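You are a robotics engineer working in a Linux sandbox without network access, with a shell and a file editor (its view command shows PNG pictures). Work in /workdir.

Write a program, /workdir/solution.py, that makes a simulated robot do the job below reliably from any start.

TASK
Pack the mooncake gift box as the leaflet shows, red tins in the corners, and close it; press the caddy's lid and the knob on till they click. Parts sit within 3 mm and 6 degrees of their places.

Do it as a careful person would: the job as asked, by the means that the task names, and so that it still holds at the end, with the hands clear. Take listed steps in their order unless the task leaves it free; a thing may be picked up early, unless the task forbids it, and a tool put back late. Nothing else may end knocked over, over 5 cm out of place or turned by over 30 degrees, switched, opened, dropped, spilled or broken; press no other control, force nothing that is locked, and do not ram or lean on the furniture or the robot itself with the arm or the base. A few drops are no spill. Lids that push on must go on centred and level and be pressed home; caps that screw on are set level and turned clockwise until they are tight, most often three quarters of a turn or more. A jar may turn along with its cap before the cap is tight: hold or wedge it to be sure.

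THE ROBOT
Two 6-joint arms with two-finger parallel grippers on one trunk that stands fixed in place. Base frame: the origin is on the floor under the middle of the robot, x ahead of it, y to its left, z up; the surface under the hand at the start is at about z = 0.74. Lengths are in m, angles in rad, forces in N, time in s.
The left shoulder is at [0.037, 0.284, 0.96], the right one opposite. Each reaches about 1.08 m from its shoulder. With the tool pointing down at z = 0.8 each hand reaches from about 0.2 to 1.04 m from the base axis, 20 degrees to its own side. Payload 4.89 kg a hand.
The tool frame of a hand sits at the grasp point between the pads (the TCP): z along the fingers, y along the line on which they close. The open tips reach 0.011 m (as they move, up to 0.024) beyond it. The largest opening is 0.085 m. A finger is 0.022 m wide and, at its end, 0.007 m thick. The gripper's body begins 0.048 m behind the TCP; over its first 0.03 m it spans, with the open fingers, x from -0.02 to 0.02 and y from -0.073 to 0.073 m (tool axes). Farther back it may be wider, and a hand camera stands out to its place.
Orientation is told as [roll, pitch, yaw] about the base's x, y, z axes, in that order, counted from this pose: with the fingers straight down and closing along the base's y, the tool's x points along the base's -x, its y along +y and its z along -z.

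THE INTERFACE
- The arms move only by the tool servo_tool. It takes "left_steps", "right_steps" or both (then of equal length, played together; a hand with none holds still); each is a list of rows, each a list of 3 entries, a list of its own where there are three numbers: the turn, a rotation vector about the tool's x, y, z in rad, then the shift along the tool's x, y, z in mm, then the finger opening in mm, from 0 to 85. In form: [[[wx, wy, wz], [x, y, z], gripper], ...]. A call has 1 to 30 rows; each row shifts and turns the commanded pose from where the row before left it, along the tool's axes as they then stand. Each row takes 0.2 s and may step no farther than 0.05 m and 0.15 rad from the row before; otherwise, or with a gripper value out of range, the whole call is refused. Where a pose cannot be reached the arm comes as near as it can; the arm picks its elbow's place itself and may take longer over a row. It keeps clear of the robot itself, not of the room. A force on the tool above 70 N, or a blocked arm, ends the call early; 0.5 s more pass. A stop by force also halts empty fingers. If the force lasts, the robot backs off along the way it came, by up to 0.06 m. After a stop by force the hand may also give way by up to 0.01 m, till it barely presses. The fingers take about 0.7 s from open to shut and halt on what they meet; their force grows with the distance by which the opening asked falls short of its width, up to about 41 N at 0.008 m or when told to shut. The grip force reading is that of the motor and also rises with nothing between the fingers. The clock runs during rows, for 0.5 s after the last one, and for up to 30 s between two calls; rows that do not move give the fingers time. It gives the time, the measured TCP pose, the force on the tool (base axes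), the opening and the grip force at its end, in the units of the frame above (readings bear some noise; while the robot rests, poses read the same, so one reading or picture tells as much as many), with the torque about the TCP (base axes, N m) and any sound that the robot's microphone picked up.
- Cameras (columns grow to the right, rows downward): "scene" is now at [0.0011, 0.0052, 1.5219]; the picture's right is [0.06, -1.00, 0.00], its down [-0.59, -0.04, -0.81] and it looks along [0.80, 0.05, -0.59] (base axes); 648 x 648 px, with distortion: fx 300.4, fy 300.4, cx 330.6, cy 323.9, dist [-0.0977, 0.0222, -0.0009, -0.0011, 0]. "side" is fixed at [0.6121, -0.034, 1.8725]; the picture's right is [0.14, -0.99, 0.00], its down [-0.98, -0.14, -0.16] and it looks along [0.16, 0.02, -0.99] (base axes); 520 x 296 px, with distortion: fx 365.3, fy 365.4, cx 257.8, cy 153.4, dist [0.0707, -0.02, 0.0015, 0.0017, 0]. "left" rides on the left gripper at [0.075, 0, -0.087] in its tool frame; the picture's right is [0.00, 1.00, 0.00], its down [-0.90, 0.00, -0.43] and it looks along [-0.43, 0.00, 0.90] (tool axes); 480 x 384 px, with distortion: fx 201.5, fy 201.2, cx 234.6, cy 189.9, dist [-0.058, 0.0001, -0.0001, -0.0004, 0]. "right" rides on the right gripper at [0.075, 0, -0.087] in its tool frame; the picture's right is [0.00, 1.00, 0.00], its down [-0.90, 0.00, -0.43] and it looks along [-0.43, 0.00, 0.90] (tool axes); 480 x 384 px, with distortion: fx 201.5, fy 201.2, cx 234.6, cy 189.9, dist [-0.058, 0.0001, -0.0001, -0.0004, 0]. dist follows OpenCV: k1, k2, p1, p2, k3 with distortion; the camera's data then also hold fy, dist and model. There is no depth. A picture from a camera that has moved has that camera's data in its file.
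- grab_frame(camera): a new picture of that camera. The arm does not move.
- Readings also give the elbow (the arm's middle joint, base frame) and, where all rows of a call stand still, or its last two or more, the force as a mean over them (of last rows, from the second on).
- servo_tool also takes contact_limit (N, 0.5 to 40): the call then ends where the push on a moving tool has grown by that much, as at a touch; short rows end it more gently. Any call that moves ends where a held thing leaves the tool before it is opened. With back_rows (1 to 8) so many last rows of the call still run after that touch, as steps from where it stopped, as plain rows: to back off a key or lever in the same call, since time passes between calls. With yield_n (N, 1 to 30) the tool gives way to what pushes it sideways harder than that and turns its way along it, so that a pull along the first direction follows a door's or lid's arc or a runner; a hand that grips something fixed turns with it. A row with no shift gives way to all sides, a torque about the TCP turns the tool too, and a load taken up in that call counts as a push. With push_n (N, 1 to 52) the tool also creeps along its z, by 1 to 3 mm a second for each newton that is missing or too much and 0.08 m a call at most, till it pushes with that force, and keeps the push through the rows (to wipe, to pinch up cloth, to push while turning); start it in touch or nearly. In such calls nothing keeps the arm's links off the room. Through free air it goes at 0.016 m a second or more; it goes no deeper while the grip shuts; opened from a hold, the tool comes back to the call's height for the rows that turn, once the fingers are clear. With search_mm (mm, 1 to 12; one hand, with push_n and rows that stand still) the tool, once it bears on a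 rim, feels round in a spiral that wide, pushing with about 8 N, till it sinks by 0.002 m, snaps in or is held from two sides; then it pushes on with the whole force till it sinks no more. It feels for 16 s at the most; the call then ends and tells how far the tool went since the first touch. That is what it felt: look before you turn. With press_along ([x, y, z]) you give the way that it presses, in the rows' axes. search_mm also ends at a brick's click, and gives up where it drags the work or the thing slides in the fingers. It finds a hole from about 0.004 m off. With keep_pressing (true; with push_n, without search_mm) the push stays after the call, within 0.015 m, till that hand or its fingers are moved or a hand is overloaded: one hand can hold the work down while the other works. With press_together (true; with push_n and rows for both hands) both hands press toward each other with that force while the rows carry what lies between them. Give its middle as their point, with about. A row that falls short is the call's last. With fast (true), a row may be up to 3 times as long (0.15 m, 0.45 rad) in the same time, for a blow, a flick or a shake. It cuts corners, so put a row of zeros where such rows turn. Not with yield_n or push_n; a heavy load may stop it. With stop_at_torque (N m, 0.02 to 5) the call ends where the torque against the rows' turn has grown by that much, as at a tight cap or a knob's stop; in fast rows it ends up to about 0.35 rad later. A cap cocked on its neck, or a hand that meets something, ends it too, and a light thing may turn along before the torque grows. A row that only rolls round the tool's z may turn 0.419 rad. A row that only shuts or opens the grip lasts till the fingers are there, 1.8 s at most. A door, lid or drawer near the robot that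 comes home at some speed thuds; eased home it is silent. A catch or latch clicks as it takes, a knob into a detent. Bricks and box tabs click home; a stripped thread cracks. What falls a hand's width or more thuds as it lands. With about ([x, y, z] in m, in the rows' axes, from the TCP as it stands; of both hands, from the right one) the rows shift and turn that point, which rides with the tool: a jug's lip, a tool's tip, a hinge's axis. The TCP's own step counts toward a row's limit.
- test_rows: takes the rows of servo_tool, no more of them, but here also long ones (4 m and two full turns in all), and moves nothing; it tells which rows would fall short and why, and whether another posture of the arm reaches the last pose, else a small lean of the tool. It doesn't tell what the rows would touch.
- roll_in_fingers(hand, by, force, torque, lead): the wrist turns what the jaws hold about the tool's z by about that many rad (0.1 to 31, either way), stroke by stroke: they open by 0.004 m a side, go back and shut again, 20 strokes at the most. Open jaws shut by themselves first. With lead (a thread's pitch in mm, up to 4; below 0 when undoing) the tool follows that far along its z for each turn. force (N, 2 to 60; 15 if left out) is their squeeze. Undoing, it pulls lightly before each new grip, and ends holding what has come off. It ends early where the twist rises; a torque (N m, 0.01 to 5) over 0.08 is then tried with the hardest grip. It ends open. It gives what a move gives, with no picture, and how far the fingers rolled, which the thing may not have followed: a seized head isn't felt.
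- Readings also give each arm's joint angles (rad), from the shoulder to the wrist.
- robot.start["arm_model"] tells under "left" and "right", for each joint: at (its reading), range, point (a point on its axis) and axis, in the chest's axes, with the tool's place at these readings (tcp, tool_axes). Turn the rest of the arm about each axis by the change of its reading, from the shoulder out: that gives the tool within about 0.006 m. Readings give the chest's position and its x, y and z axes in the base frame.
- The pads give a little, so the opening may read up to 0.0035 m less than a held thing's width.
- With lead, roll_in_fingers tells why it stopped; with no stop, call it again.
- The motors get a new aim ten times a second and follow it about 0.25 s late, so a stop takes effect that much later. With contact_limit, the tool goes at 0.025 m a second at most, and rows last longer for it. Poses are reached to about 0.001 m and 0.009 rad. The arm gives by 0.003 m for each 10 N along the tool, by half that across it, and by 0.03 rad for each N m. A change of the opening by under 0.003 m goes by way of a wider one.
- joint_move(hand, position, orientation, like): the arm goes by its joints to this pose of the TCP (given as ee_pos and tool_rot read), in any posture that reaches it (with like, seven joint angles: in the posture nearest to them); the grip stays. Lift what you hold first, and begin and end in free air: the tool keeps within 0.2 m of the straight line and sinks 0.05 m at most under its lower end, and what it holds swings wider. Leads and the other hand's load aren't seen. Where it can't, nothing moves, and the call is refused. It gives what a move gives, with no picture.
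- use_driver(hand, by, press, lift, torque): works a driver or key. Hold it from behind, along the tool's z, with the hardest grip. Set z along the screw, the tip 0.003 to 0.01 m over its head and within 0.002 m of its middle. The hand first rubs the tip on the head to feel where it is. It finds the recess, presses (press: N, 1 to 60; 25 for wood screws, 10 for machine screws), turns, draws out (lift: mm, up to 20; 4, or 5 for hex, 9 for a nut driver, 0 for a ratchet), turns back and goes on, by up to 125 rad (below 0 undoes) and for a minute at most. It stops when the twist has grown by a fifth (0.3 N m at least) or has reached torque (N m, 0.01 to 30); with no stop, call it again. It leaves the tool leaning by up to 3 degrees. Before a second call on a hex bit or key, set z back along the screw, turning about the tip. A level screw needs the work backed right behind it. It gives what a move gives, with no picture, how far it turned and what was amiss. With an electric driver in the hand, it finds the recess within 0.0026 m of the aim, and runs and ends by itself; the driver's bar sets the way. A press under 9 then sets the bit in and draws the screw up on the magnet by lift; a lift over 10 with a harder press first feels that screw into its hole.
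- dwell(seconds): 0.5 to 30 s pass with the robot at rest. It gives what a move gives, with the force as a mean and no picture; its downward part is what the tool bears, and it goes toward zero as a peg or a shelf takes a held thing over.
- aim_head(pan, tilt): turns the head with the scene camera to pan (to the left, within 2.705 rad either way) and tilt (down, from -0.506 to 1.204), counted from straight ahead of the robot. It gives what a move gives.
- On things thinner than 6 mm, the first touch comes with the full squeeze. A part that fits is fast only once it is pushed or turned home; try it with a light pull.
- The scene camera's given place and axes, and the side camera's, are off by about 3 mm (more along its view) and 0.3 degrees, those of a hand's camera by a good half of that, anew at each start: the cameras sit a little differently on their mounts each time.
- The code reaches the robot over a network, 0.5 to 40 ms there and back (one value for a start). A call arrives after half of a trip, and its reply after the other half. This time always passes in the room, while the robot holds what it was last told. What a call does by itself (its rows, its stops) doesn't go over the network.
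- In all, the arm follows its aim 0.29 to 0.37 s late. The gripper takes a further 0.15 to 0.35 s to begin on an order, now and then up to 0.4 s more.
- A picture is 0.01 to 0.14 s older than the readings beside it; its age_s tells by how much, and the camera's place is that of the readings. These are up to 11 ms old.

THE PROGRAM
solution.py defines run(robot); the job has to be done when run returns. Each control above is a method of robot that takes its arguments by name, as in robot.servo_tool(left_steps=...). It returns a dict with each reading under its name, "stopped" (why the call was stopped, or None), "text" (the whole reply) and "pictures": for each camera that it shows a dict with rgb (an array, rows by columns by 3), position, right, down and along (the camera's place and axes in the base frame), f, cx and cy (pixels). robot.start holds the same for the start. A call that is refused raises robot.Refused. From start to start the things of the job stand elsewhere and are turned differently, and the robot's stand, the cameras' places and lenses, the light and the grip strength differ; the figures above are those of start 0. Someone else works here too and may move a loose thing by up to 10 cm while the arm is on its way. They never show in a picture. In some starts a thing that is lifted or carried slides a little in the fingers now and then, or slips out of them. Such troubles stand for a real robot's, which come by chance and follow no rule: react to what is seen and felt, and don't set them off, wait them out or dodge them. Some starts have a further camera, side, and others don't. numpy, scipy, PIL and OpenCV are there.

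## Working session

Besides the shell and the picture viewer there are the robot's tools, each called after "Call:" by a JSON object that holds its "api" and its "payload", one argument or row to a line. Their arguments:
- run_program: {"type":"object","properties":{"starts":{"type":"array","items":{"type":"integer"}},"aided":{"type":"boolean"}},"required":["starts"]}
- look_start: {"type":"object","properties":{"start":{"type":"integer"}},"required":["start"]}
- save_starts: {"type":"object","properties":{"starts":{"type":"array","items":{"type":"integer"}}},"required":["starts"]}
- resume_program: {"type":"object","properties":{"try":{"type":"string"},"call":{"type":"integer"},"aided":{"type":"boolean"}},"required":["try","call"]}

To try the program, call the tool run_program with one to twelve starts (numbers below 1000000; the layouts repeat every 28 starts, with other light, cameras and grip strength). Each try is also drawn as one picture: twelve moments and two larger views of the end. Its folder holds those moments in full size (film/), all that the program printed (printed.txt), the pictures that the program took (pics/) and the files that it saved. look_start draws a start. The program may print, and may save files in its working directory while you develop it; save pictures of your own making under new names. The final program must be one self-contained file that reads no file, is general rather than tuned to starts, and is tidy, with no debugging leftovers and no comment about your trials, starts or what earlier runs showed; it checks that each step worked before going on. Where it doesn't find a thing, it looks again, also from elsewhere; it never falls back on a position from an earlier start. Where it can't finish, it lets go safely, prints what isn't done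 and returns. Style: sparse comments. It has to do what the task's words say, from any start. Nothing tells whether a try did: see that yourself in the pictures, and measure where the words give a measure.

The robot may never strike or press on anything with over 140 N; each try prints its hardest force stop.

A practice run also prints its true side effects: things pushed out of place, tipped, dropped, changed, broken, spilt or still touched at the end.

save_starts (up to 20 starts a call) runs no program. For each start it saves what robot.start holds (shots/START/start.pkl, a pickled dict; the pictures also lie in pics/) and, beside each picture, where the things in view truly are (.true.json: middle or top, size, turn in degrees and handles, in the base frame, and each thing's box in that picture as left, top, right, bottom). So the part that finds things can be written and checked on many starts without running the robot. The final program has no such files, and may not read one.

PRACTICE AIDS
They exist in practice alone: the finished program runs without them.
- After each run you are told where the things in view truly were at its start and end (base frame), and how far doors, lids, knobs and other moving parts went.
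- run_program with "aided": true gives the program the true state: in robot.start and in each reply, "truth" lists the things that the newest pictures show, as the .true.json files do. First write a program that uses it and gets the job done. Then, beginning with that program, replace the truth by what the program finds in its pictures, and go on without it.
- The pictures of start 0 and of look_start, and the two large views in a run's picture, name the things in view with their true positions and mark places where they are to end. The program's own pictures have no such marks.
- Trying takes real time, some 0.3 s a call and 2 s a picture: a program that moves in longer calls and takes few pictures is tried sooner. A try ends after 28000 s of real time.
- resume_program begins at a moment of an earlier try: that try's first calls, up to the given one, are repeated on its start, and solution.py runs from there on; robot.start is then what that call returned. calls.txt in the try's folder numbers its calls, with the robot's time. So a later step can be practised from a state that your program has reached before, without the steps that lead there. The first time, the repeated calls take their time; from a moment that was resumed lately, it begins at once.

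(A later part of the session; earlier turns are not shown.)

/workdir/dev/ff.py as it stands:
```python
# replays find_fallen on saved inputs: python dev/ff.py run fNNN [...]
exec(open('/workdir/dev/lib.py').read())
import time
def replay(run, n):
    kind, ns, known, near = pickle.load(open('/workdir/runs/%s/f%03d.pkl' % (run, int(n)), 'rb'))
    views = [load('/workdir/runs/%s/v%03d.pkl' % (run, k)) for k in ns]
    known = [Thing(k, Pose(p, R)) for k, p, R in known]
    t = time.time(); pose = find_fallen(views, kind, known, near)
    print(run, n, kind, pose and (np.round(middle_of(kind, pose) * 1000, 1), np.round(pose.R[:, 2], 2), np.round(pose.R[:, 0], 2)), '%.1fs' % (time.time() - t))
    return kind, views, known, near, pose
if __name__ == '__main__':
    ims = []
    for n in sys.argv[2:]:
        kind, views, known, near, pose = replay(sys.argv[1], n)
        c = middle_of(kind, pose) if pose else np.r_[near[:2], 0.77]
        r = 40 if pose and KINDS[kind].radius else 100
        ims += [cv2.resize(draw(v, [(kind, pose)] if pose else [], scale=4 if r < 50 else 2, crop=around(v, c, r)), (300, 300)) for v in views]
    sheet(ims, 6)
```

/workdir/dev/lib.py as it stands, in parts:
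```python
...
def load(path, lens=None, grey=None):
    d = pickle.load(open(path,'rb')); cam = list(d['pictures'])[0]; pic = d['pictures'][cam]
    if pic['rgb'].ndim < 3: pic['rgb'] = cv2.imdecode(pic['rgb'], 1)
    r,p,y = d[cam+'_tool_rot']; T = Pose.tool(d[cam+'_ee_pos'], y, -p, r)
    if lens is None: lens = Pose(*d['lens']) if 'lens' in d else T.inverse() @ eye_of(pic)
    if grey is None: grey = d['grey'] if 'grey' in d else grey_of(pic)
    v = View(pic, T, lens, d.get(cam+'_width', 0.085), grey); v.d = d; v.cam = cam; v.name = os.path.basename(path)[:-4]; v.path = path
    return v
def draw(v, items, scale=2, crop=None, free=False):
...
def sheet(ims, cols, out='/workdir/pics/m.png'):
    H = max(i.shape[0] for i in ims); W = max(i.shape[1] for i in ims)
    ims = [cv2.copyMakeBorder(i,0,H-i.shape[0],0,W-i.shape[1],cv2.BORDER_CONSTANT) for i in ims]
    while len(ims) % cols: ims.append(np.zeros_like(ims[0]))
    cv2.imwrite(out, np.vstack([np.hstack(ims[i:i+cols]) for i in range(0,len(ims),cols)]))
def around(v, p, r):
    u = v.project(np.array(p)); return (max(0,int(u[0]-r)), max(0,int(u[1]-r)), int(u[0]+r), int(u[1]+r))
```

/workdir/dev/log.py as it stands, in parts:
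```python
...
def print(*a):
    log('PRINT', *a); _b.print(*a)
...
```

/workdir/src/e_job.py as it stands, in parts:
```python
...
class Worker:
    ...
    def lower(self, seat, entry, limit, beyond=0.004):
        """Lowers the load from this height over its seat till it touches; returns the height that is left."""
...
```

```bash
cd /workdir; cat src/b_vision.py; cat dev/mkd.sh; cat dev/log.py; ls dev
```

```text
# ---------------------------------------------------------------- pictures

MIXES = {"red": (0.6, -1.6, 0.6), "blue": (-0.7, -0.3, 0.6), "green": (-1, 0.5, 0), "gold": (0.4, 0.6, -1),
         "brass": (0, 0.55, -1), "jade": (-1, 1.5, -0.5), "dark": (0, -1, 0)}


def sample(image, uv):
    grid = uv.reshape(-1, uv.shape[-2], 2).astype(np.float32)
    return cv2.remap(image, grid, None, cv2.INTER_CUBIC, borderMode=cv2.BORDER_REPLICATE).reshape(uv.shape[:-1])


def grey_of(picture):
    """Colour cast of a camera, taken from the grey table."""
    rgb = picture["rgb"][:200:2, ::2].reshape(-1, 3).astype(float)
    level = rgb.mean(1)
    bright = (level > 0.6 * np.percentile(level, 80)) & (rgb.max(1) < 250)
    grey = np.median(rgb[bright] / level[bright, None], axis=0)
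    return grey / grey.mean()


def eye_of(picture):
    axes = np.array([picture["right"], picture["down"], picture["along"]], float).T
    return Pose(np.array(picture["position"], float), turn(rotvec(axes)))


class View:
    """A hand camera's picture with its geometry and colour maps."""

    def __init__(self, picture, tool, lens, opening, grey):
        self.picture, self.tool, self.eye = picture, tool, tool @ lens
        rgb = (picture["rgb"] / grey).astype(np.float32)
        self.rgb = rgb / max(float(np.percentile(rgb[:220].max(2), 60)), 20.0)
        self.maps = {name: self.rgb @ np.array(mix, np.float32) for name, mix in MIXES.items()}
        self.masks = self.colour_masks()
        self.free = self.beside_gripper(opening)
        self.screens = []

    def beside_gripper(self, opening):
        free = np.ones(self.rgb.shape[:2], np.uint8)
        tip, half = tip_length(opening), opening / 2
        sections = [(0.013, half - 0.0015, half + 0.0095, tip + 0.002), (0.013, half - 0.0015, half + 0.016, tip - 0.034),
                    (0.021, half - 0.004, half + 0.027, tip - 0.040), (0.022, 0.0, 0.076, -0.046),
                    (0.024, 0.0, 0.076, -0.07)]
        for side, pair in itertools.product((1, -1), zip(sections, sections[1:])):
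            corners = [(x, side * y, z) for w, y0, y1, z in pair for x in (-w, w) for y in (y0, y1)]
            hull = cv2.convexHull(self.project(self.tool.at(corners)).round().astype(np.int32))
            cv2.fillConvexPoly(free, hull, 0)
        free[315:] = 0
        free[:3] = free[:, :3] = free[:, -3:] = 0
        return free

    def project(self, points):
        d = self.eye.local(points)
        depth = np.maximum(d[..., 2], 1e-3)
        x, y = np.clip(d[..., 0] / depth, -1.8, 1.8), np.clip(d[..., 1] / depth, -1.5, 1.5)
        k1, k2, p1, p2, k3 = self.picture["dist"]
        r2 = x * x + y * y
        k = 1 + r2 * (k1 + r2 * (k2 + r2 * k3))
        u = x * k + 2 * p1 * x * y + p2 * (r2 + 2 * x * x)
        v = y * k + 2 * p2 * x * y + p1 * (r2 + 2 * y * y)
        return np.stack([self.picture["f"] * u + self.picture["cx"], self.picture["fy"] * v + self.picture["cy"]], -1)

    def on_level(self, uv, z):
        p = self.picture
        matrix = np.array([[p["f"], 0, p["cx"]], [0, p["fy"], p["cy"]], [0, 0, 1.0]])
        xy = cv2.undistortPoints(np.array(uv, float).reshape(-1, 1, 2), matrix, np.array(p["dist"], float))[:, 0]
        rays = np.c_[xy, np.ones(len(xy))] @ self.eye.R.T
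        return self.eye.p + rays * ((z - self.eye.p[2]) / np.minimum(rays[:, 2], -1e-3))[:, None]

    def sees(self, points):
        height, width = self.free.shape
        uv = self.project(points).round().astype(int)
        free = self.free[np.clip(uv[..., 1], 0, height - 1), np.clip(uv[..., 0], 0, width - 1)] > 0
        if self.screens:
            rays = (self.eye.p - points) / np.linalg.norm(self.eye.p - points, axis=-1, keepdims=True)
            probes = points + np.multiply.outer(np.arange(0.003, 0.06, 0.003), rays)
            free &= np.min([thing.gaps(probes) for thing in self.screens], axis=(0, 1)) > 0.0005
        return free

    def pixel(self, points):
        """Metres per pixel at these points."""
        return self.eye.local(points)[..., 2] / self.picture["f"]

    def colour_masks(self):
        r, g, b = cv2.split(cv2.GaussianBlur(self.rgb, (0, 0), 0.7))
        return {"red": np.minimum(r - g, r - 2 * g + b) > 0.12 * r + 0.02,
                "blue": np.minimum(b - r, 1.5 * (b - g)) > 0.14 * b + 0.02,
                "green": (g - r > 0.16 * g + 0.02) & (g - b > 0.03 * g),
                "gold": (g - b > 0.25 * g + 0.02) & (r > 0.9 * g) & (g > 0.55 * r),
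                "glare": self.picture["rgb"][..., :2].min(2) > 235}

    def share(self, colour, points):
        """Share of the visible points that show this colour."""
        uv = self.project(points[self.sees(points)]).round().astype(int)
        return float(self.masks[colour][uv[:, 1], uv[:, 0]].mean()) if len(uv) else 0.0

    def cover(self, points):
        """The part of the picture that a body with these corners covers."""
        cover = np.zeros_like(self.free)
        if self.eye.local(points)[:, 2].min() > 0.02:
            cv2.fillConvexPoly(cover, cv2.convexHull(self.project(points).round().astype(np.int32)), 1)
        return cv2.dilate(cover, np.ones((7, 7), np.uint8))

    def without(self, bodies):
        view = copy.copy(self)
        for points in bodies:
            view.free = view.free * (1 - self.cover(points))
        return view

    def past(self, things):
        """The view without the points that lie behind these things."""
        view = copy.copy(self)
        view.screens = things
        return view

    def edges(self, colour, points, along, inward, reach):
        """Finds the colour's edge near each point: pixels, normals, offsets along them, and which were found."""
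        uv = self.project(points)
        tangent = self.project(points + 1e-4 * along) - uv
        tangent /= np.linalg.norm(tangent, axis=1, keepdims=True) + 1e-12
        normal = tangent[:, ::-1] * [-1, 1]
        normal *= np.sign(np.sum((self.project(points + 1e-4 * inward) - uv) * normal, 1))[:, None]
        steps = np.arange(-reach - 2, reach + 2.01, 0.25)
        line = uv[:, None] + steps[:, None] * normal[:, None]
        profile = sum(sample(self.maps[colour], line + side * tangent[:, None]) for side in (-0.8, 0, 0.8)) / 3
        slope = 4 * gaussian_filter1d(profile, 2.0, axis=1, order=1)
        before, here, after = slope[:, 7:-9], slope[:, 8:-8], slope[:, 9:-7]
        peaks = np.where((here >= before) & (here > after), here, 0)
        best = np.arange(len(uv)), np.argmax(peaks * np.exp(-0.5 * (steps[8:-8] / reach) ** 2), 1)
        bend = np.minimum(before[best] - 2 * here[best] + after[best], -1e-9)
        offset = steps[8:-8][best[1]] + 0.125 * np.clip((before[best] - after[best]) / bend, -2, 2)
        return uv, normal, offset, peaks[best] > 0.025


# ---------------------------------------------------------------- outlines
# An outline gives, for an eye in the part's frame, its edges as (colour, points, along, inward).

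def circle(radius, z, count=40):
    angles = (np.arange(count) + 0.5) * 2 * np.pi / count
    out = np.c_[np.cos(angles), np.sin(angles), np.zeros(count)]
    return radius * out + z * Z, np.cross(Z, out), out


def lathe(colour, profile, eye, cut_top=False):
    """Silhouette of a convex turned body; with cut_top its colour ends at the top rim's near side."""
    normals = [(0, -1)] + [(z1 - z0, r0 - r1) for (r0, z0), (r1, z1) in zip(profile, profile[1:])] + [(0, 1)]
    middle = (profile[0][1] + profile[-1][1]) / 2 * Z
    parts = []
    for k, (radius, z) in enumerate(profile):
        points, along, out = circle(radius, z)
        below, above = (np.sum((eye - points) * (a * out + b * Z), 1) > 0 for a, b in normals[k:k + 2])
        if cut_top and k == len(profile) - 1:
            parts.append((points[below], along[below], np.tile(-Z, (below.sum(), 1))))
        else:
            keep = below != above
            parts.append((points[keep], along[keep], middle - points[keep]))
    distance = np.hypot(*eye[:2])
    for (r0, z0), (r1, z1) in zip(profile, profile[1:]):
        if r0 == r1 and distance > 1.2 * r0:
            slant = distance / np.linalg.norm(eye - middle)
            count = max(1, int((z1 - z0) * slant / r0 * 6))
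            for side in (1, -1):
                out = heading(np.arctan2(eye[1], eye[0]) + side * np.arccos(r0 / distance))
                points = r0 * out + np.outer(z0 + (z1 - z0) * (np.arange(count) + 0.5) / count, Z)
                parts.append((points, np.tile(Z, (count, 1)), np.tile(-out, (count, 1))))
    return (colour, *map(np.vstack, zip(*parts)))


def block(colour, half, eye, spacing):
    """Silhouette of a block that stands on the origin."""
    middle, parts = half[2] * Z, []
    for k, a, b in itertools.product(range(3), (1, -1), (1, -1)):
        along, first, second = np.roll(np.eye(3), -k, axis=0)
        centre = middle + half * (a * first + b * second)
        if ((eye - centre) @ (a * first) > 0) != ((eye - centre) @ (b * second) > 0):
            count = max(3, int(2 * half[k] / spacing))
            points = centre + np.outer(np.linspace(-1, 1, count) * max(half[k] - 0.004, 0), along)
            parts.append((points, np.tile(along, (count, 1)), middle - points))
    return (colour, *map(np.vstack, zip(*parts)))


def square(half, z, places):
    out = np.repeat([X, Y, -X, -Y], len(places), axis=0)
    along = np.cross(Z, out)
    return half * out + np.tile(places, 4)[:, None] * along + z * Z, along, out


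def box_outline(eye):
    places = np.r_[np.linspace(-0.083, -0.036, 8), np.linspace(-0.021, 0.021, 7), np.linspace(0.036, 0.083, 8)]
    liner, along, out = square(0.0901, 0.0366, places)
    wall, flange = square(0.0917, 0.038, places)[0], square(0.1, 0.0, places)[0]
    behind, facing = out @ eye < 0.07, out @ eye > 0.115
    return [("dark", liner, along, out), ("dark", wall[behind], along[behind], -out[behind]),
            ("gold", flange[facing], along[facing], -out[facing])]


def lid_outline(eye):
    points, along, out = circle(*LID_DISC)
    return [("red", points, along, out), block("red", np.array([LID_HALF, LID_HALF, LID_TOP / 2]), eye, 0.008)]


def caddy_outline(eye):
    points, along, out = circle(*CADDY_TOP)
    top = [("gold", points, along, -out)]
    return top + [lathe("green", CADDY, eye, cut_top=True)] if np.hypot(*eye[:2]) > 0.4 * eye[2] else top


def card_outline(eye):
    return [block("gold", CARD * [1, 1, 0.5], eye, 0.006)]


def dot_outline(colour):
    points, along, out = circle(*TIN_DOT, count=16)
    return lambda eye: [(colour, points, along, out)] if eye[2] - TIN_DOT[1] > 0.2 * np.linalg.norm(eye) else []


def cap_top_outline(eye):
    points, along, out = circle(*CAP_TOP)
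    return [("jade", points, along, -out)]


def tin_outline(colour):
    dot = dot_outline(colour)
    return lambda eye: [lathe(colour, TIN, eye)] + dot(eye)


def turned(colour, profile):
    return lambda eye: [lathe(colour, profile, eye)]


ANY_WAY = np.eye(6)
SLIDE, SLIDE_TURN, SHIFT = ANY_WAY[[0, 1]], ANY_WAY[[0, 1, 5]], ANY_WAY[:3]

Fit = namedtuple("Fit", "pose support seen")


def measure(view, outline, pose, reach):
    """Edge offsets of an outline in one view, and the share of the outline that is in sight."""
    found, total = [], 0
    for colour, points, along, inward in outline(pose.local(view.eye.p)):
        total += len(points)
        points = pose.at(points)
        keep = view.sees(points)
        if keep.any():
            found.append((points[keep], *view.edges(colour, points[keep], along[keep] @ pose.R.T,
                                                    inward[keep] @ pose.R.T, reach)))
    if not found:
        return None
    found = [np.concatenate(column) for column in zip(*found)]
    return (*found, len(found[0]) / total)


def robust_solve(jacobian, offset, scale, stiffness):
    step, weight = np.zeros(jacobian.shape[1]), 1 / (1 + (offset / (3 * scale)) ** 2)
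    for _ in range(6):
        step = np.linalg.solve(jacobian.T * weight @ jacobian + np.diag(stiffness), jacobian.T * weight @ offset)
        weight = 1 / (1 + ((offset - jacobian @ step) / scale) ** 2) ** 2
    return step


def fit(views, outline, pose, ways, reaches=(7, 4, 2.5, 2), free_mount=False):
    """Moves a pose in the given ways (twists), and maybe the camera's mount, till the outline lies on the edges."""
    support = seen = 0.0
    stiffness = [3.0 if way[3:].any() else 2e3 for way in ways] + free_mount * [2e3] * 6
    for reach in reaches:
        rows, offsets, hits, shares = [], [], [], []
        for view in views:
            found = measure(view, outline, pose, reach)
            if found:
                points, uv, normal, offset, hit, share = found
                shifts = [way[:3] + np.cross(way[3:], points - pose.p) for way in ways]
                if free_mount:
                    shifts += [-axis for axis in view.eye.R.T]
                    shifts += [np.cross(points - view.eye.p, axis) for axis in view.eye.R.T]
                rows.append(np.stack([np.sum((view.project(points + 1e-5 * s) - uv) * normal, 1) / 1e-5
                                      for s in shifts], 1))
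                offsets.append(offset), hits.append(hit), shares.append(share)
        if not rows or np.concatenate(hits).sum() < 8:
            return Fit(pose, 0.0, 0.0)
        jacobian, offset, hit = np.vstack(rows), np.concatenate(offsets), np.concatenate(hits)
        step = robust_solve(jacobian[hit], offset[hit], max(0.9, reach / 2.5), stiffness)
        pose = pose.moved(step[:len(ways)] @ ways)
        for view in views if free_mount else []:
            view.eye = view.eye @ Pose(step[-6:-3], turn(step[-3:]))
        support, seen = float(np.mean(hit & (abs(offset - jacobian @ step) < 1.0))), max(shares)
    return Fit(pose, support, seen)
cd /workdir; (cat src/*.py dev/log.py dev/drop.py; echo "SEED = ${3:-0}"; echo "DROPS = lambda rng: $1"; echo "ONLY = ${2:-['']}") > solution.py; python -m py_compile solution.py; date


# ======== development logging (not part of the final program)
import pickle as _pk, builtins as _b, time as _time
np.set_printoptions(suppress=True, linewidth=200, precision=4)
_LOG = open('log.txt', 'w'); _N = [0]; _T = [0.0]
def log(*a):
    _b.print('%6.1f' % _T[0], *a, file=_LOG, flush=True)
def print(*a):
    log('PRINT', *a); _b.print(*a)
def _mm(v): return np.round(np.asarray(v) * 1000, 1).tolist()
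def _wrap(cls, name, after=None, before=None):
    old = getattr(cls, name)
    def new(self, *a, **k):
        pre = before(self, *a, **k) if before else None
        r = old(self, *a, **k)
        if after: after(self, r, pre, *a, **k)
        return r
    setattr(cls, name, new)
def _played(arm, r, pre, rows, **k):
    _T[0] = arm.reply['time_s']
    heard = [l for l in arm.reply['text'].splitlines() if l.startswith('heard')]
    if (r and 'as much as was asked' not in r) or heard: log('  !!', arm.hand, r and r[:160], heard, 'at', _mm(arm.pose.p), 'w', arm.width)
_wrap(Arm, 'play', _played)
def _snapped(arm, v, pre):
    _N[0] += 1; v.n = _N[0]
    pic = dict(v.picture); pic['rgb'] = cv2.imencode('.png', pic['rgb'])[1]
    d = {k: x for k, x in arm.reply.items() if k.startswith(arm.hand)}
    _pk.dump({**d, 'pictures': {arm.hand: pic}, 'lens': tuple(arm.lens), 'grey': arm.grey, 'things': [(t.kind, *t.pose) for t in _P[0].table.things], 'packed': [(t.kind, *t.pose) for t in _P[0].contents()], 'load': _P[0].load and (_P[0].load.kind, *_P[0].load.held)}, open('v%03d.pkl' % _N[0], 'wb'))
_wrap(Arm, 'snap', _snapped)
_P = []
_wrap(Packer, '__init__', lambda s, *a: _P.append(s))
_wrap(Arm, 'feel', lambda a, r, pre, by, limit, *x, **k: log('   feel', limit, 'asked', _mm(by[2]), 'went', _mm(a.pose.p - pre), r, 'F', a.force.tolist(), 'T', a.reply[a.hand + '_ft_torque']), lambda a, *x, **k: a.pose.p)
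_wrap(Arm, 'grip', lambda a, r, pre, o: log('   grip', _mm(o), '->', _mm(r), a.reply[a.hand + '_grip_force']))
def _meas(s, f, pre, view):
    d = pre.inverse() @ (view.tool.inverse() @ f.pose)
    log('   inhand v%03d' % view.n, s.load.kind, 'd', _mm(d.p), 'rot', _mm(rotvec(d.R)), 'sup %.2f seen %.2f' % (f.support, f.seen), 'w', _mm(s.load.arm.width))
_wrap(Worker, 'measure_load', _meas, lambda s, v: s.load.held)
def _upd(t, r, pre, view, wanted, packed):
    old, p0 = pre
    if wanted is not None:
        log('   see v%03d' % view.n, wanted.kind, _mm(wanted.pose.p[:2]), 'd', _mm((wanted.pose.p - p0.p)[:2]), 'dyaw', _mm(wanted.pose.yaw - p0.yaw), '' if wanted in t.things else 'LOST')
    for x in old:
        if x not in t.things: log('   GONE v%03d' % view.n, x.kind, _mm(x.pose.p[:2]))
    for x in t.things:
        if x not in old: log('   NEW v%03d' % view.n, x.kind, _mm(x.pose.p[:2]), round(x.pose.yaw, 2))
_wrap(Table, 'update', _upd, lambda t, v, w, p: (list(t.things), w and w.pose))
_wrap(Worker, 'survey', lambda s, *a: log('survey to v%03d' % _N[0], [(t.kind, *np.round(t.pose.p[:2], 2).tolist()) for t in s.table.things]))
_wrap(Worker, 'pick', None, lambda s, t, p: log(' pick', t.kind, p.arm.hand, 'tilt %.1f cost %.2f' % (p.grip.pose.angles[1], p.cost), 'grip', _mm(p.grip.pose.p), _mm(p.grip.width)))
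_wrap(Worker, 'lower', lambda s, r, pre, seat, *a, **k: log('   lower left', _mm(r), 'off', _mm(seat.local(s.load.pose.p)[:2]), 'rot', _mm(rotvec(seat.R.T @ s.load.pose.R))) if s.load else None)
for _n in 'calibrate insert_divider pack press_on check_all close_box'.split():
    _wrap(Packer, _n, None, lambda s, *a, _n=_n: log('STEP', _n, [getattr(x, 'name', x) for x in a if isinstance(x, (str, Place))]))
for _n in 'shift_box relocate put_back hand_over level_divider push_out'.split():
    _wrap(Packer, _n, None, lambda s, *a, _n=_n: log('  DO', _n))
_wrap(Packer, 'put_down', lambda s, r, pre, sites: log('  DID put_down', _mm(sites[0].p), 'lean %.2f' % sites[0].lean))
_wrap(Packer, 'centre', None, lambda s, k, p, seat: log('  DO centre', k, _mm(p.p - seat.p)))
_wrap(Packer, 'tamp', lambda s, r, *a: log('  DID tamp', _mm(r)))
_wrap(Packer, 'rock_in', lambda s, r, pre, seat: log('   rock', r, _mm(seat.local(s.load.pose.p)), 'yaw', _mm(wrap(s.load.pose.yaw - seat.yaw)), 'F', s.load.arm.force, 'T %.2f' % (s.load.arm.torque @ seat.R[:, 1])))
_sits, _fallen = sits, find_fallen
def sits(view, kind, seat):
    p = _sits(view, kind, seat)
    log('   check v%03d' % _N[0], kind, 'BAD' if p is None else _mm((p.p - seat.p)[:2]))
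    return p
def find_fallen(views, kind, known, near):
    p = _fallen(views, kind, known, near)
    _pk.dump((kind, [v.n for v in views], [(t.kind, *t.pose) for t in known], near), open('f%03d.pkl' % _N[0], 'wb'))
    log('  FALLEN v%03d' % _N[0], kind, 'near', _mm(near), p and ('at', _mm(middle_of(kind, p)), 'axis', np.round(p.R[:, 2], 2).tolist()))
    return p
a.txt
b.txt
ba0.py
ba1.py
ba2.py
ba3.py
base.py
cal.pk
det.py
dims.py
dims2.py
drop.py
ed.py
ex1.py
ex2.py
ex3.py
ex4.py
ff.py
inhand.pk
layout0.pk
layout1.pk
layout11.pk
layout12.pk
layout13.pk
layout2.pk
layout4.pk
layout5.pk
layout6.pk
layout7.pk
layout8.pk
layout9.pk
lib.py
log.py
map.py
masks.py
mk.sh
mkd.sh
mont.py
mounts0.pk
mounts1.pk
ortho.py
plans.py
q0.npy
src_018
sum.py
t.py
t1.py
t2.py
t3.py
t4.py
t5.py
t6.py
t7.py
t8.py
t9.py
tools.py
vis0.py
x1.py
x2.py
x3.py
x4.py
```

```bash
cd /workdir; python dev/ff.py 030_start40 50 57; grep -n -i -E "knob|PRINT" runs/030_start40/log.txt | head -60
```

```text
030_start40 50 knob (array([663.5, 457.1, 754.7]), array([ 0.02, -0.  , -1.  ]), array([-1.  , -0.  , -0.02])) 11.2s
030_start40 57 knob (array([673.3, 409.8, 751.2]), array([ 0.02,  0.  , -1.  ]), array([-1.  , -0.  , -0.02])) 10.9s
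1:   0.0 PLAN {'cap': [0.01], 'closed caddy': [0.01], 'knob': [0.01], 'lid': [0.01]}
2:  28.1 survey to v008 [('lid', 0.87, 0.35), ('box', 0.87, 0.09), ('red', 0.91, -0.21), ('red', 0.94, -0.12), ('red', 0.88, -0.31), ('red', 0.72, -0.26), ('blue', 0.92, -0.39), ('blue', 0.71, 0.15), ('blue', 1.05, -0.22), ('blue', 0.79, -0.37), ('card', 0.76, -0.12), ('card', 0.73, -0.11), ('card', 0.7, -0.1), ('card', 0.8, -0.13), ('caddy', 0.7, 0.26), ('cap', 0.67, 0.38), ('knob', 0.66, 0.46)]
12: 138.5 PRINT Setback: the caddy's lid slipped out of the fingers.
33: 211.9 PRINT Setback: the closed caddy slipped out of the fingers.
48: 277.2 STEP press_on ['knob', 'lid']
49: 277.2  pick knob left tilt 0.0 cost 0.01 grip [0.0, 0.0, 32.0] 22.0
50: 281.2    see v043 knob [657.1, 461.9] d [0.3, -1.4] dyaw 0.0 
53: 294.5    inhand v044 knob d [0.0, 0.0, 0.5] rot [0.0, 0.0, 0.0] sup 0.96 seen 0.55 w 22.0
54: 298.9   DROP knob [664.1, 457.2, 815.1]
55: 301.0 PRINT Setback: the knob slipped out of the fingers.
56: 323.5   FALLEN v050 knob near [664.1, 457.2, 815.1] ('at', [663.5, 457.1, 754.7], 'axis', [0.02, -0.0, -1.0])
58: 323.5  pick knob left tilt 1.0 cost 0.83 grip [-17.3, 0.0, 4.0] 22.0
59: 339.8    see v051 knob [663.3, 457.1] d [0.0, 0.0] dyaw 0.0 
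63: 350.4 PRINT Setback: the knob slipped out of the fingers.
64: 374.2   FALLEN v057 knob near [664.0, 457.8, 839.1] ('at', [673.3, 409.8, 751.2], 'axis', [0.02, 0.0, -1.0])
66: 374.2 PRINT Setback: can't get hold of the knob.
67: 410.3   FALLEN v063 knob near [673.1, 409.8, 761.7] ('at', [673.6, 409.8, 750.7], 'axis', [-0.01, -0.01, -1.0])
69: 410.3 PRINT Setback: can't get hold of the knob.
70: 447.1   FALLEN v069 knob near [673.7, 410.0, 761.2] ('at', [673.5, 410.1, 750.6], 'axis', [-0.0, -0.01, -1.0])
72: 447.1 PRINT Setback: can't get hold of the knob.
73: 485.1   FALLEN v075 knob near [673.6, 410.3, 761.1] ('at', [673.6, 410.0, 750.9], 'axis', [-0.01, -0.01, -1.0])
75: 485.1 PRINT Setback: can't get hold of the knob.
76: 520.5   FALLEN v081 knob near [673.7, 410.2, 761.4] ('at', [673.6, 409.9, 750.5], 'axis', [-0.01, -0.01, -1.0])
78: 520.5 PRINT Setback: can't get hold of the knob.
79: 537.3 PRINT Not done: knob, box lid.
```

View /workdir/pics/m.png

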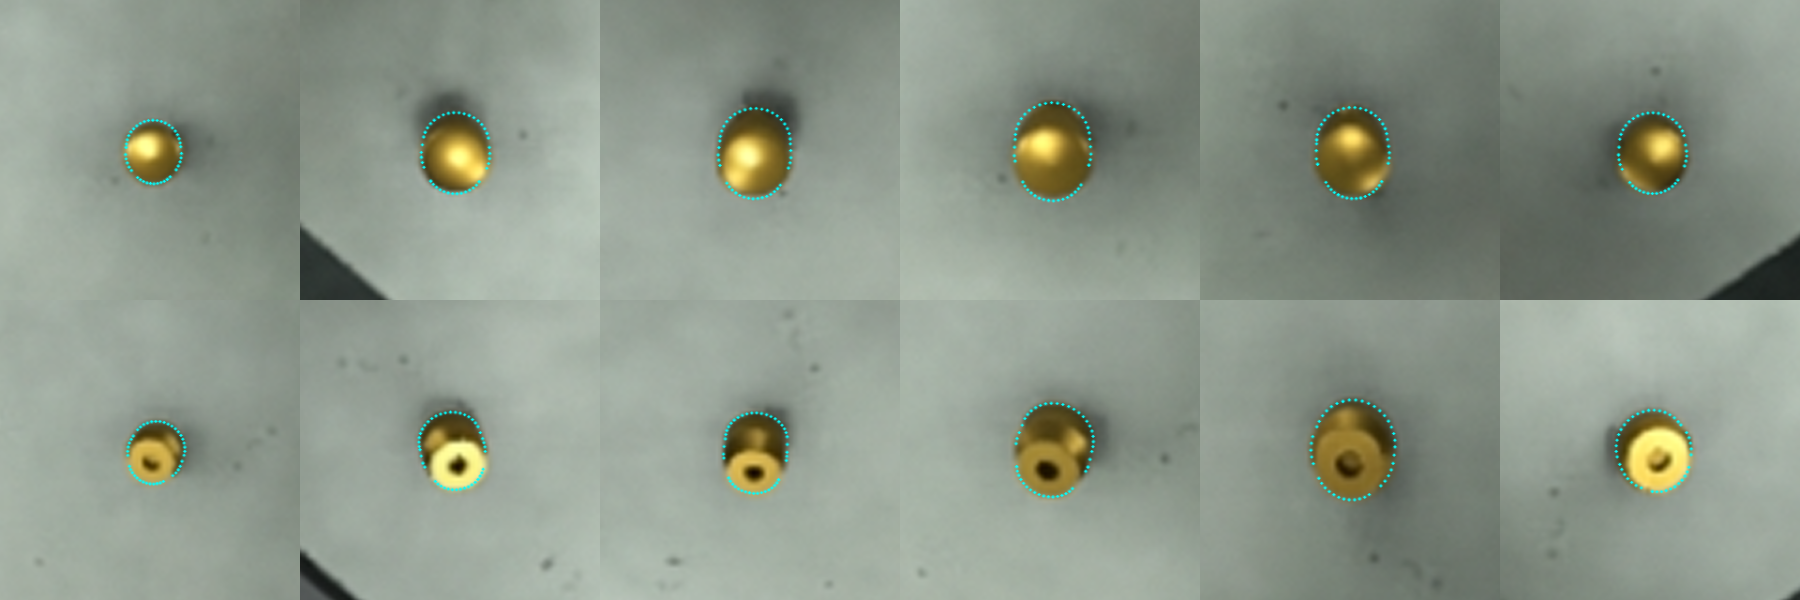

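```bash
cd /workdir; python - <<'E'
import json
for f in ['start0/pics/000_scene.true.json']:
    pass
import glob
fs=glob.glob('shots/*/pics/*scene.true.json')[:1] or glob.glob('shots/*/*.true.json')[:1]
print(fs)
d=json.load(open(fs[0]))
for t in (d if isinstance(d,list) else d.get('things',d)):
    s=json.dumps(t)
    if 'knob' in s.lower(): print(s)
E
cat > dev/k1.py <<'E'
exec(open('/workdir/dev/lib.py').read())
ims=[]
for run in sorted(glob.glob('/workdir/runs/0[23]*_start*')):
    for f in sorted(glob.glob(run+'/f*.pkl')):
        kind, ns, known, near = pickle.load(open(f,'rb'))
        if kind=='knob': print(f, ns, near)
E
python dev/k1.py; grep -h -E "FALLEN.*knob" runs/*/log.txt
```

```text
['shots/3/pics/000_scene.true.json']
/workdir/runs/024_start34/f057.pkl [52, 53, 54, 55, 56, 57] [ 0.8305 -0.1     0.7506]
/workdir/runs/024_start34/f065.pkl [60, 61, 62, 63, 64, 65] [ 0.82   -0.1705  0.7506]
/workdir/runs/030_start28/f046.pkl [41, 42, 43, 44, 45, 46] [0.6705 0.3663 0.8162]
/workdir/runs/030_start31/f051.pkl [46, 47, 48, 49, 50, 51] [0.7166 0.2169 0.8139]
/workdir/runs/030_start31/f057.pkl [52, 53, 54, 55, 56, 57] [0.8741 0.4222 0.7861]
/workdir/runs/030_start31/f071.pkl [66, 67, 68, 69, 70, 71] [0.831 0.448 0.793]
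/workdir/runs/030_start31/f077.pkl [72, 73, 74, 75, 76, 77] [0.8879 0.4111 0.7912]
/workdir/runs/030_start31/f083.pkl [78, 79, 80, 81, 82, 83] [1.1842 0.5421 0.7518]
/workdir/runs/030_start31/f097.pkl [92, 93, 94, 95, 96, 97] [0.876 0.421 0.793]
/workdir/runs/030_start31/f103.pkl [98, 99, 100, 101, 102, 103] [0.9063 0.4756 0.7791]
/workdir/runs/030_start31/f117.pkl [112, 113, 114, 115, 116, 117] [0.876 0.421 0.793]
/workdir/runs/030_start31/f123.pkl [118, 119, 120, 121, 122, 123] [0.9023 0.4707 0.7795]
/workdir/runs/030_start31/f129.pkl [124, 125, 126, 127, 128, 129] [0.9023 0.5026 0.7784]
/workdir/runs/030_start31/f143.pkl [138, 139, 140, 141, 142, 143] [0.876 0.421 0.793]
/workdir/runs/030_start31/f149.pkl [144, 145, 146, 147, 148, 149] [0.8137 0.4328 0.7864]
/workdir/runs/030_start40/f050.pkl [45, 46, 47, 48, 49, 50] [0.6641 0.4572 0.8151]
/workdir/runs/030_start40/f057.pkl [52, 53, 54, 55, 56, 57] [0.664  0.4578 0.8391]
/workdir/runs/030_start40/f063.pkl [58, 59, 60, 61, 62, 63] [0.6731 0.4098 0.7617]
/workdir/runs/030_start40/f069.pkl [64, 65, 66, 67, 68, 69] [0.6737 0.41   0.7612]
/workdir/runs/030_start40/f075.pkl [70, 71, 72, 73, 74, 75] [0.6736 0.4103 0.7611]
/workdir/runs/030_start40/f081.pkl [76, 77, 78, 79, 80, 81] [0.6737 0.4102 0.7614]
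 406.0   FALLEN v057 knob near [830.5, -100.0, 750.6] ('at', [814.7, -100.0, 751.1], 'axis', [-1.0, -0.01, -0.01])
 478.9   FALLEN v065 knob near [820.0, -170.5, 750.6] ('at', [820.1, -158.8, 750.3], 'axis', [0.02, 1.0, -0.05])
 302.1   FALLEN v046 knob near [670.5, 366.3, 816.2] ('at', [670.5, 366.4, 750.4], 'axis', [-0.01, -0.02, 1.0])
 331.9   FALLEN v051 knob near [716.6, 216.9, 813.9] ('at', [874.1, 422.2, 786.1], 'axis', [0.3, 0.26, 0.92])
 361.8   FALLEN v057 knob near [874.1, 422.2, 786.1] None
 425.9   FALLEN v071 knob near [831.0, 448.0, 793.0] ('at', [879.3, 416.3, 788.3], 'axis', [-0.82, 0.5, -0.27])
 460.6   FALLEN v077 knob near [887.9, 411.1, 791.2] ('at', [1184.2, 542.1, 751.8], 'axis', [0.79, -0.44, -0.43])
 489.8   FALLEN v083 knob near [1184.2, 542.1, 751.8] None
 549.9   FALLEN v097 knob near [876.0, 421.0, 793.0] ('at', [915.4, 471.2, 781.9], 'axis', [0.87, -0.42, 0.27])
 583.2   FALLEN v103 knob near [906.3, 475.6, 779.1] None
 649.1   FALLEN v117 knob near [876.0, 421.0, 793.0] ('at', [909.6, 463.4, 781.4], 'axis', [0.7, -0.69, 0.19])
 681.2   FALLEN v123 knob near [902.3, 470.7, 779.5] ('at', [909.2, 509.8, 781.9], 'axis', [0.65, 0.68, 0.33])
 716.5   FALLEN v129 knob near [902.3, 502.6, 778.4] None
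 779.7   FALLEN v143 knob near [876.0, 421.0, 793.0] ('at', [819.2, 440.9, 790.1], 'axis', [0.53, 0.77, 0.35])
 810.9   FALLEN v149 knob near [813.7, 432.8, 786.4] ('at', [879.5, 416.6, 788.0], 'axis', [-0.82, 0.5, -0.29])
 323.5   FALLEN v050 knob near [664.1, 457.2, 815.1] ('at', [663.5, 457.1, 754.7], 'axis', [0.02, -0.0, -1.0])
 374.2   FALLEN v057 knob near [664.0, 457.8, 839.1] ('at', [673.3, 409.8, 751.2], 'axis', [0.02, 0.0, -1.0])
 410.3   FALLEN v063 knob near [673.1, 409.8, 761.7] ('at', [673.6, 409.8, 750.7], 'axis', [-0.01, -0.01, -1.0])
 447.1   FALLEN v069 knob near [673.7, 410.0, 761.2] ('at', [673.5, 410.1, 750.6], 'axis', [-0.0, -0.01, -1.0])
 485.1   FALLEN v075 knob near [673.6, 410.3, 761.1] ('at', [673.6, 410.0, 750.9], 'axis', [-0.01, -0.01, -1.0])
 520.5   FALLEN v081 knob near [673.7, 410.2, 761.4] ('at', [673.6, 409.9, 750.5], 'axis', [-0.01, -0.01, -1.0])
```

```bash
cd /workdir; python - <<'E'
exec(open('/workdir/dev/lib.py').read())
print(open(glob.glob('shots/3/pics/*left.true.json')[0]).read()[:3000])
ims=[]
for run,n,c in (('024_start34',57,[.8147,-.1,.751]),('024_start34',65,[.8201,-.1588,.7503]),('030_start28',46,[.6705,.3664,.7504])):
    kind, ns, known, near = pickle.load(open('runs/%s/f%03d.pkl'%(run,n),'rb'))
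    for k in ns:
        v=load('runs/%s/v%03d.pkl'%(run,k))
        ims.append(cv2.resize(draw(v,[],scale=6,crop=around(v,c,22)),(264,264)))
sheet(ims,6)
E
```

```text
{"time_s": 0.0, "things": [{"name": "mooncake box base", "centre": [0.88, 0.181, 0.758], "size": [0.2, 0.2, 0.037], "yaw": 180.0, "tilt": 0, "foot_top_z": [0.74, 0.777], "box": [190, 240, 271, 302]}, {"name": "slotted card divider", "centre": [0.653, -0.148, 0.759], "size": [0.178, 0.002, 0.028], "yaw": -91.0, "tilt": 0, "foot_top_z": [0.745, 0.773], "box": [39, 194, 123, 203]}, {"name": "slotted card divider", "centre": [0.689, -0.148, 0.759], "size": [0.178, 0.002, 0.028], "yaw": -91.0, "tilt": 0, "foot_top_z": [0.745, 0.773], "box": [46, 208, 126, 217]}, {"name": "slotted card divider", "centre": [0.725, -0.149, 0.759], "size": [0.178, 0.002, 0.028], "yaw": -91.0, "tilt": 180, "foot_top_z": [0.745, 0.773], "box": [51, 220, 130, 230]}, {"name": "slotted card divider", "centre": [0.761, -0.149, 0.759], "size": [0.178, 0.002, 0.028], "yaw": -91.0, "tilt": 180, "foot_top_z": [0.745, 0.773], "box": [57, 232, 132, 242]}, {"name": "lotus mooncake tin", "centre": [0.917, -0.029, 0.762], "size": [0.05, 0.05, 0.044], "yaw": -127.0, "tilt": 0, "foot_top_z": [0.74, 0.784], "box": [147, 271, 166, 297]}, {"name": "lotus mooncake tin", "centre": [0.87, -0.362, 0.762], "size": [0.05, 0.05, 0.044], "yaw": 47.0, "tilt": 0, "foot_top_z": [0.74, 0.784], "box": [20, 254, 50, 280]}, {"name": "lotus mooncake tin", "centre": [0.857, -0.119, 0.762], "size": [0.05, 0.05, 0.044], "yaw": -22.0, "tilt": 0, "foot_top_z": [0.74, 0.784], "box": [103, 254, 118, 270]}, {"name": "lotus mooncake tin", "centre": [0.94, -0.145, 0.762], "size": [0.05, 0.05, 0.044], "yaw": 12.0, "tilt": 0, "foot_top_z": [0.74, 0.784]}, {"name": "bean mooncake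 tin", "centre": [0.676, 0.052, 0.762], "size": [0.05, 0.05, 0.044], "yaw": -29.0, "tilt": 0, "foot_top_z": [0.74, 0.784], "box": [156, 194, 184, 223]}, {"name": "bean mooncake tin", "centre": [0.771, -0.299, 0.762], "size": [0.05, 0.05, 0.044], "yaw": -132.0, "tilt": 0, "foot_top_z": [0.74, 0.784], "box": [24, 227, 56, 254]}, {"name": "bean mooncake tin", "centre": [0.997, -0.241, 0.762], "size": [0.05, 0.05, 0.044], "yaw": 114.0, "tilt": 0, "foot_top_z": [0.74, 0.784]}, {"name": "bean mooncake tin", "centre": [0.975, -0.335, 0.762], "size": [0.05, 0.05, 0.044], "yaw": -139.0, "tilt": 0, "foot_top_z": [0.74, 0.784]}, {"name": "tea caddy", "centre": [0.814, -0.009, 0.76], "size": [0.049, 0.049, 0.04], "yaw": -108.0, "tilt": 0, "foot_top_z": [0.74, 0.78]}, {"name": "mooncake box lid", "centre": [0.886, 0.485, 0.771], "size": [0.192, 0.192, 0.062], "yaw": 150.0, "tilt": 0, "foot_top_z": [0.74, 0.801], "box": [292, 230, 403, 311]}, {"name": "tea caddy lid", "centre": [0.694, 0.287, 0.746], "size": [0.05, 0.05, 0.012], "yaw": -65.0, "tilt": 0, "foot_top_z": [0.74, 0.752], "box": [266, 201, 288, 222]}]}
```

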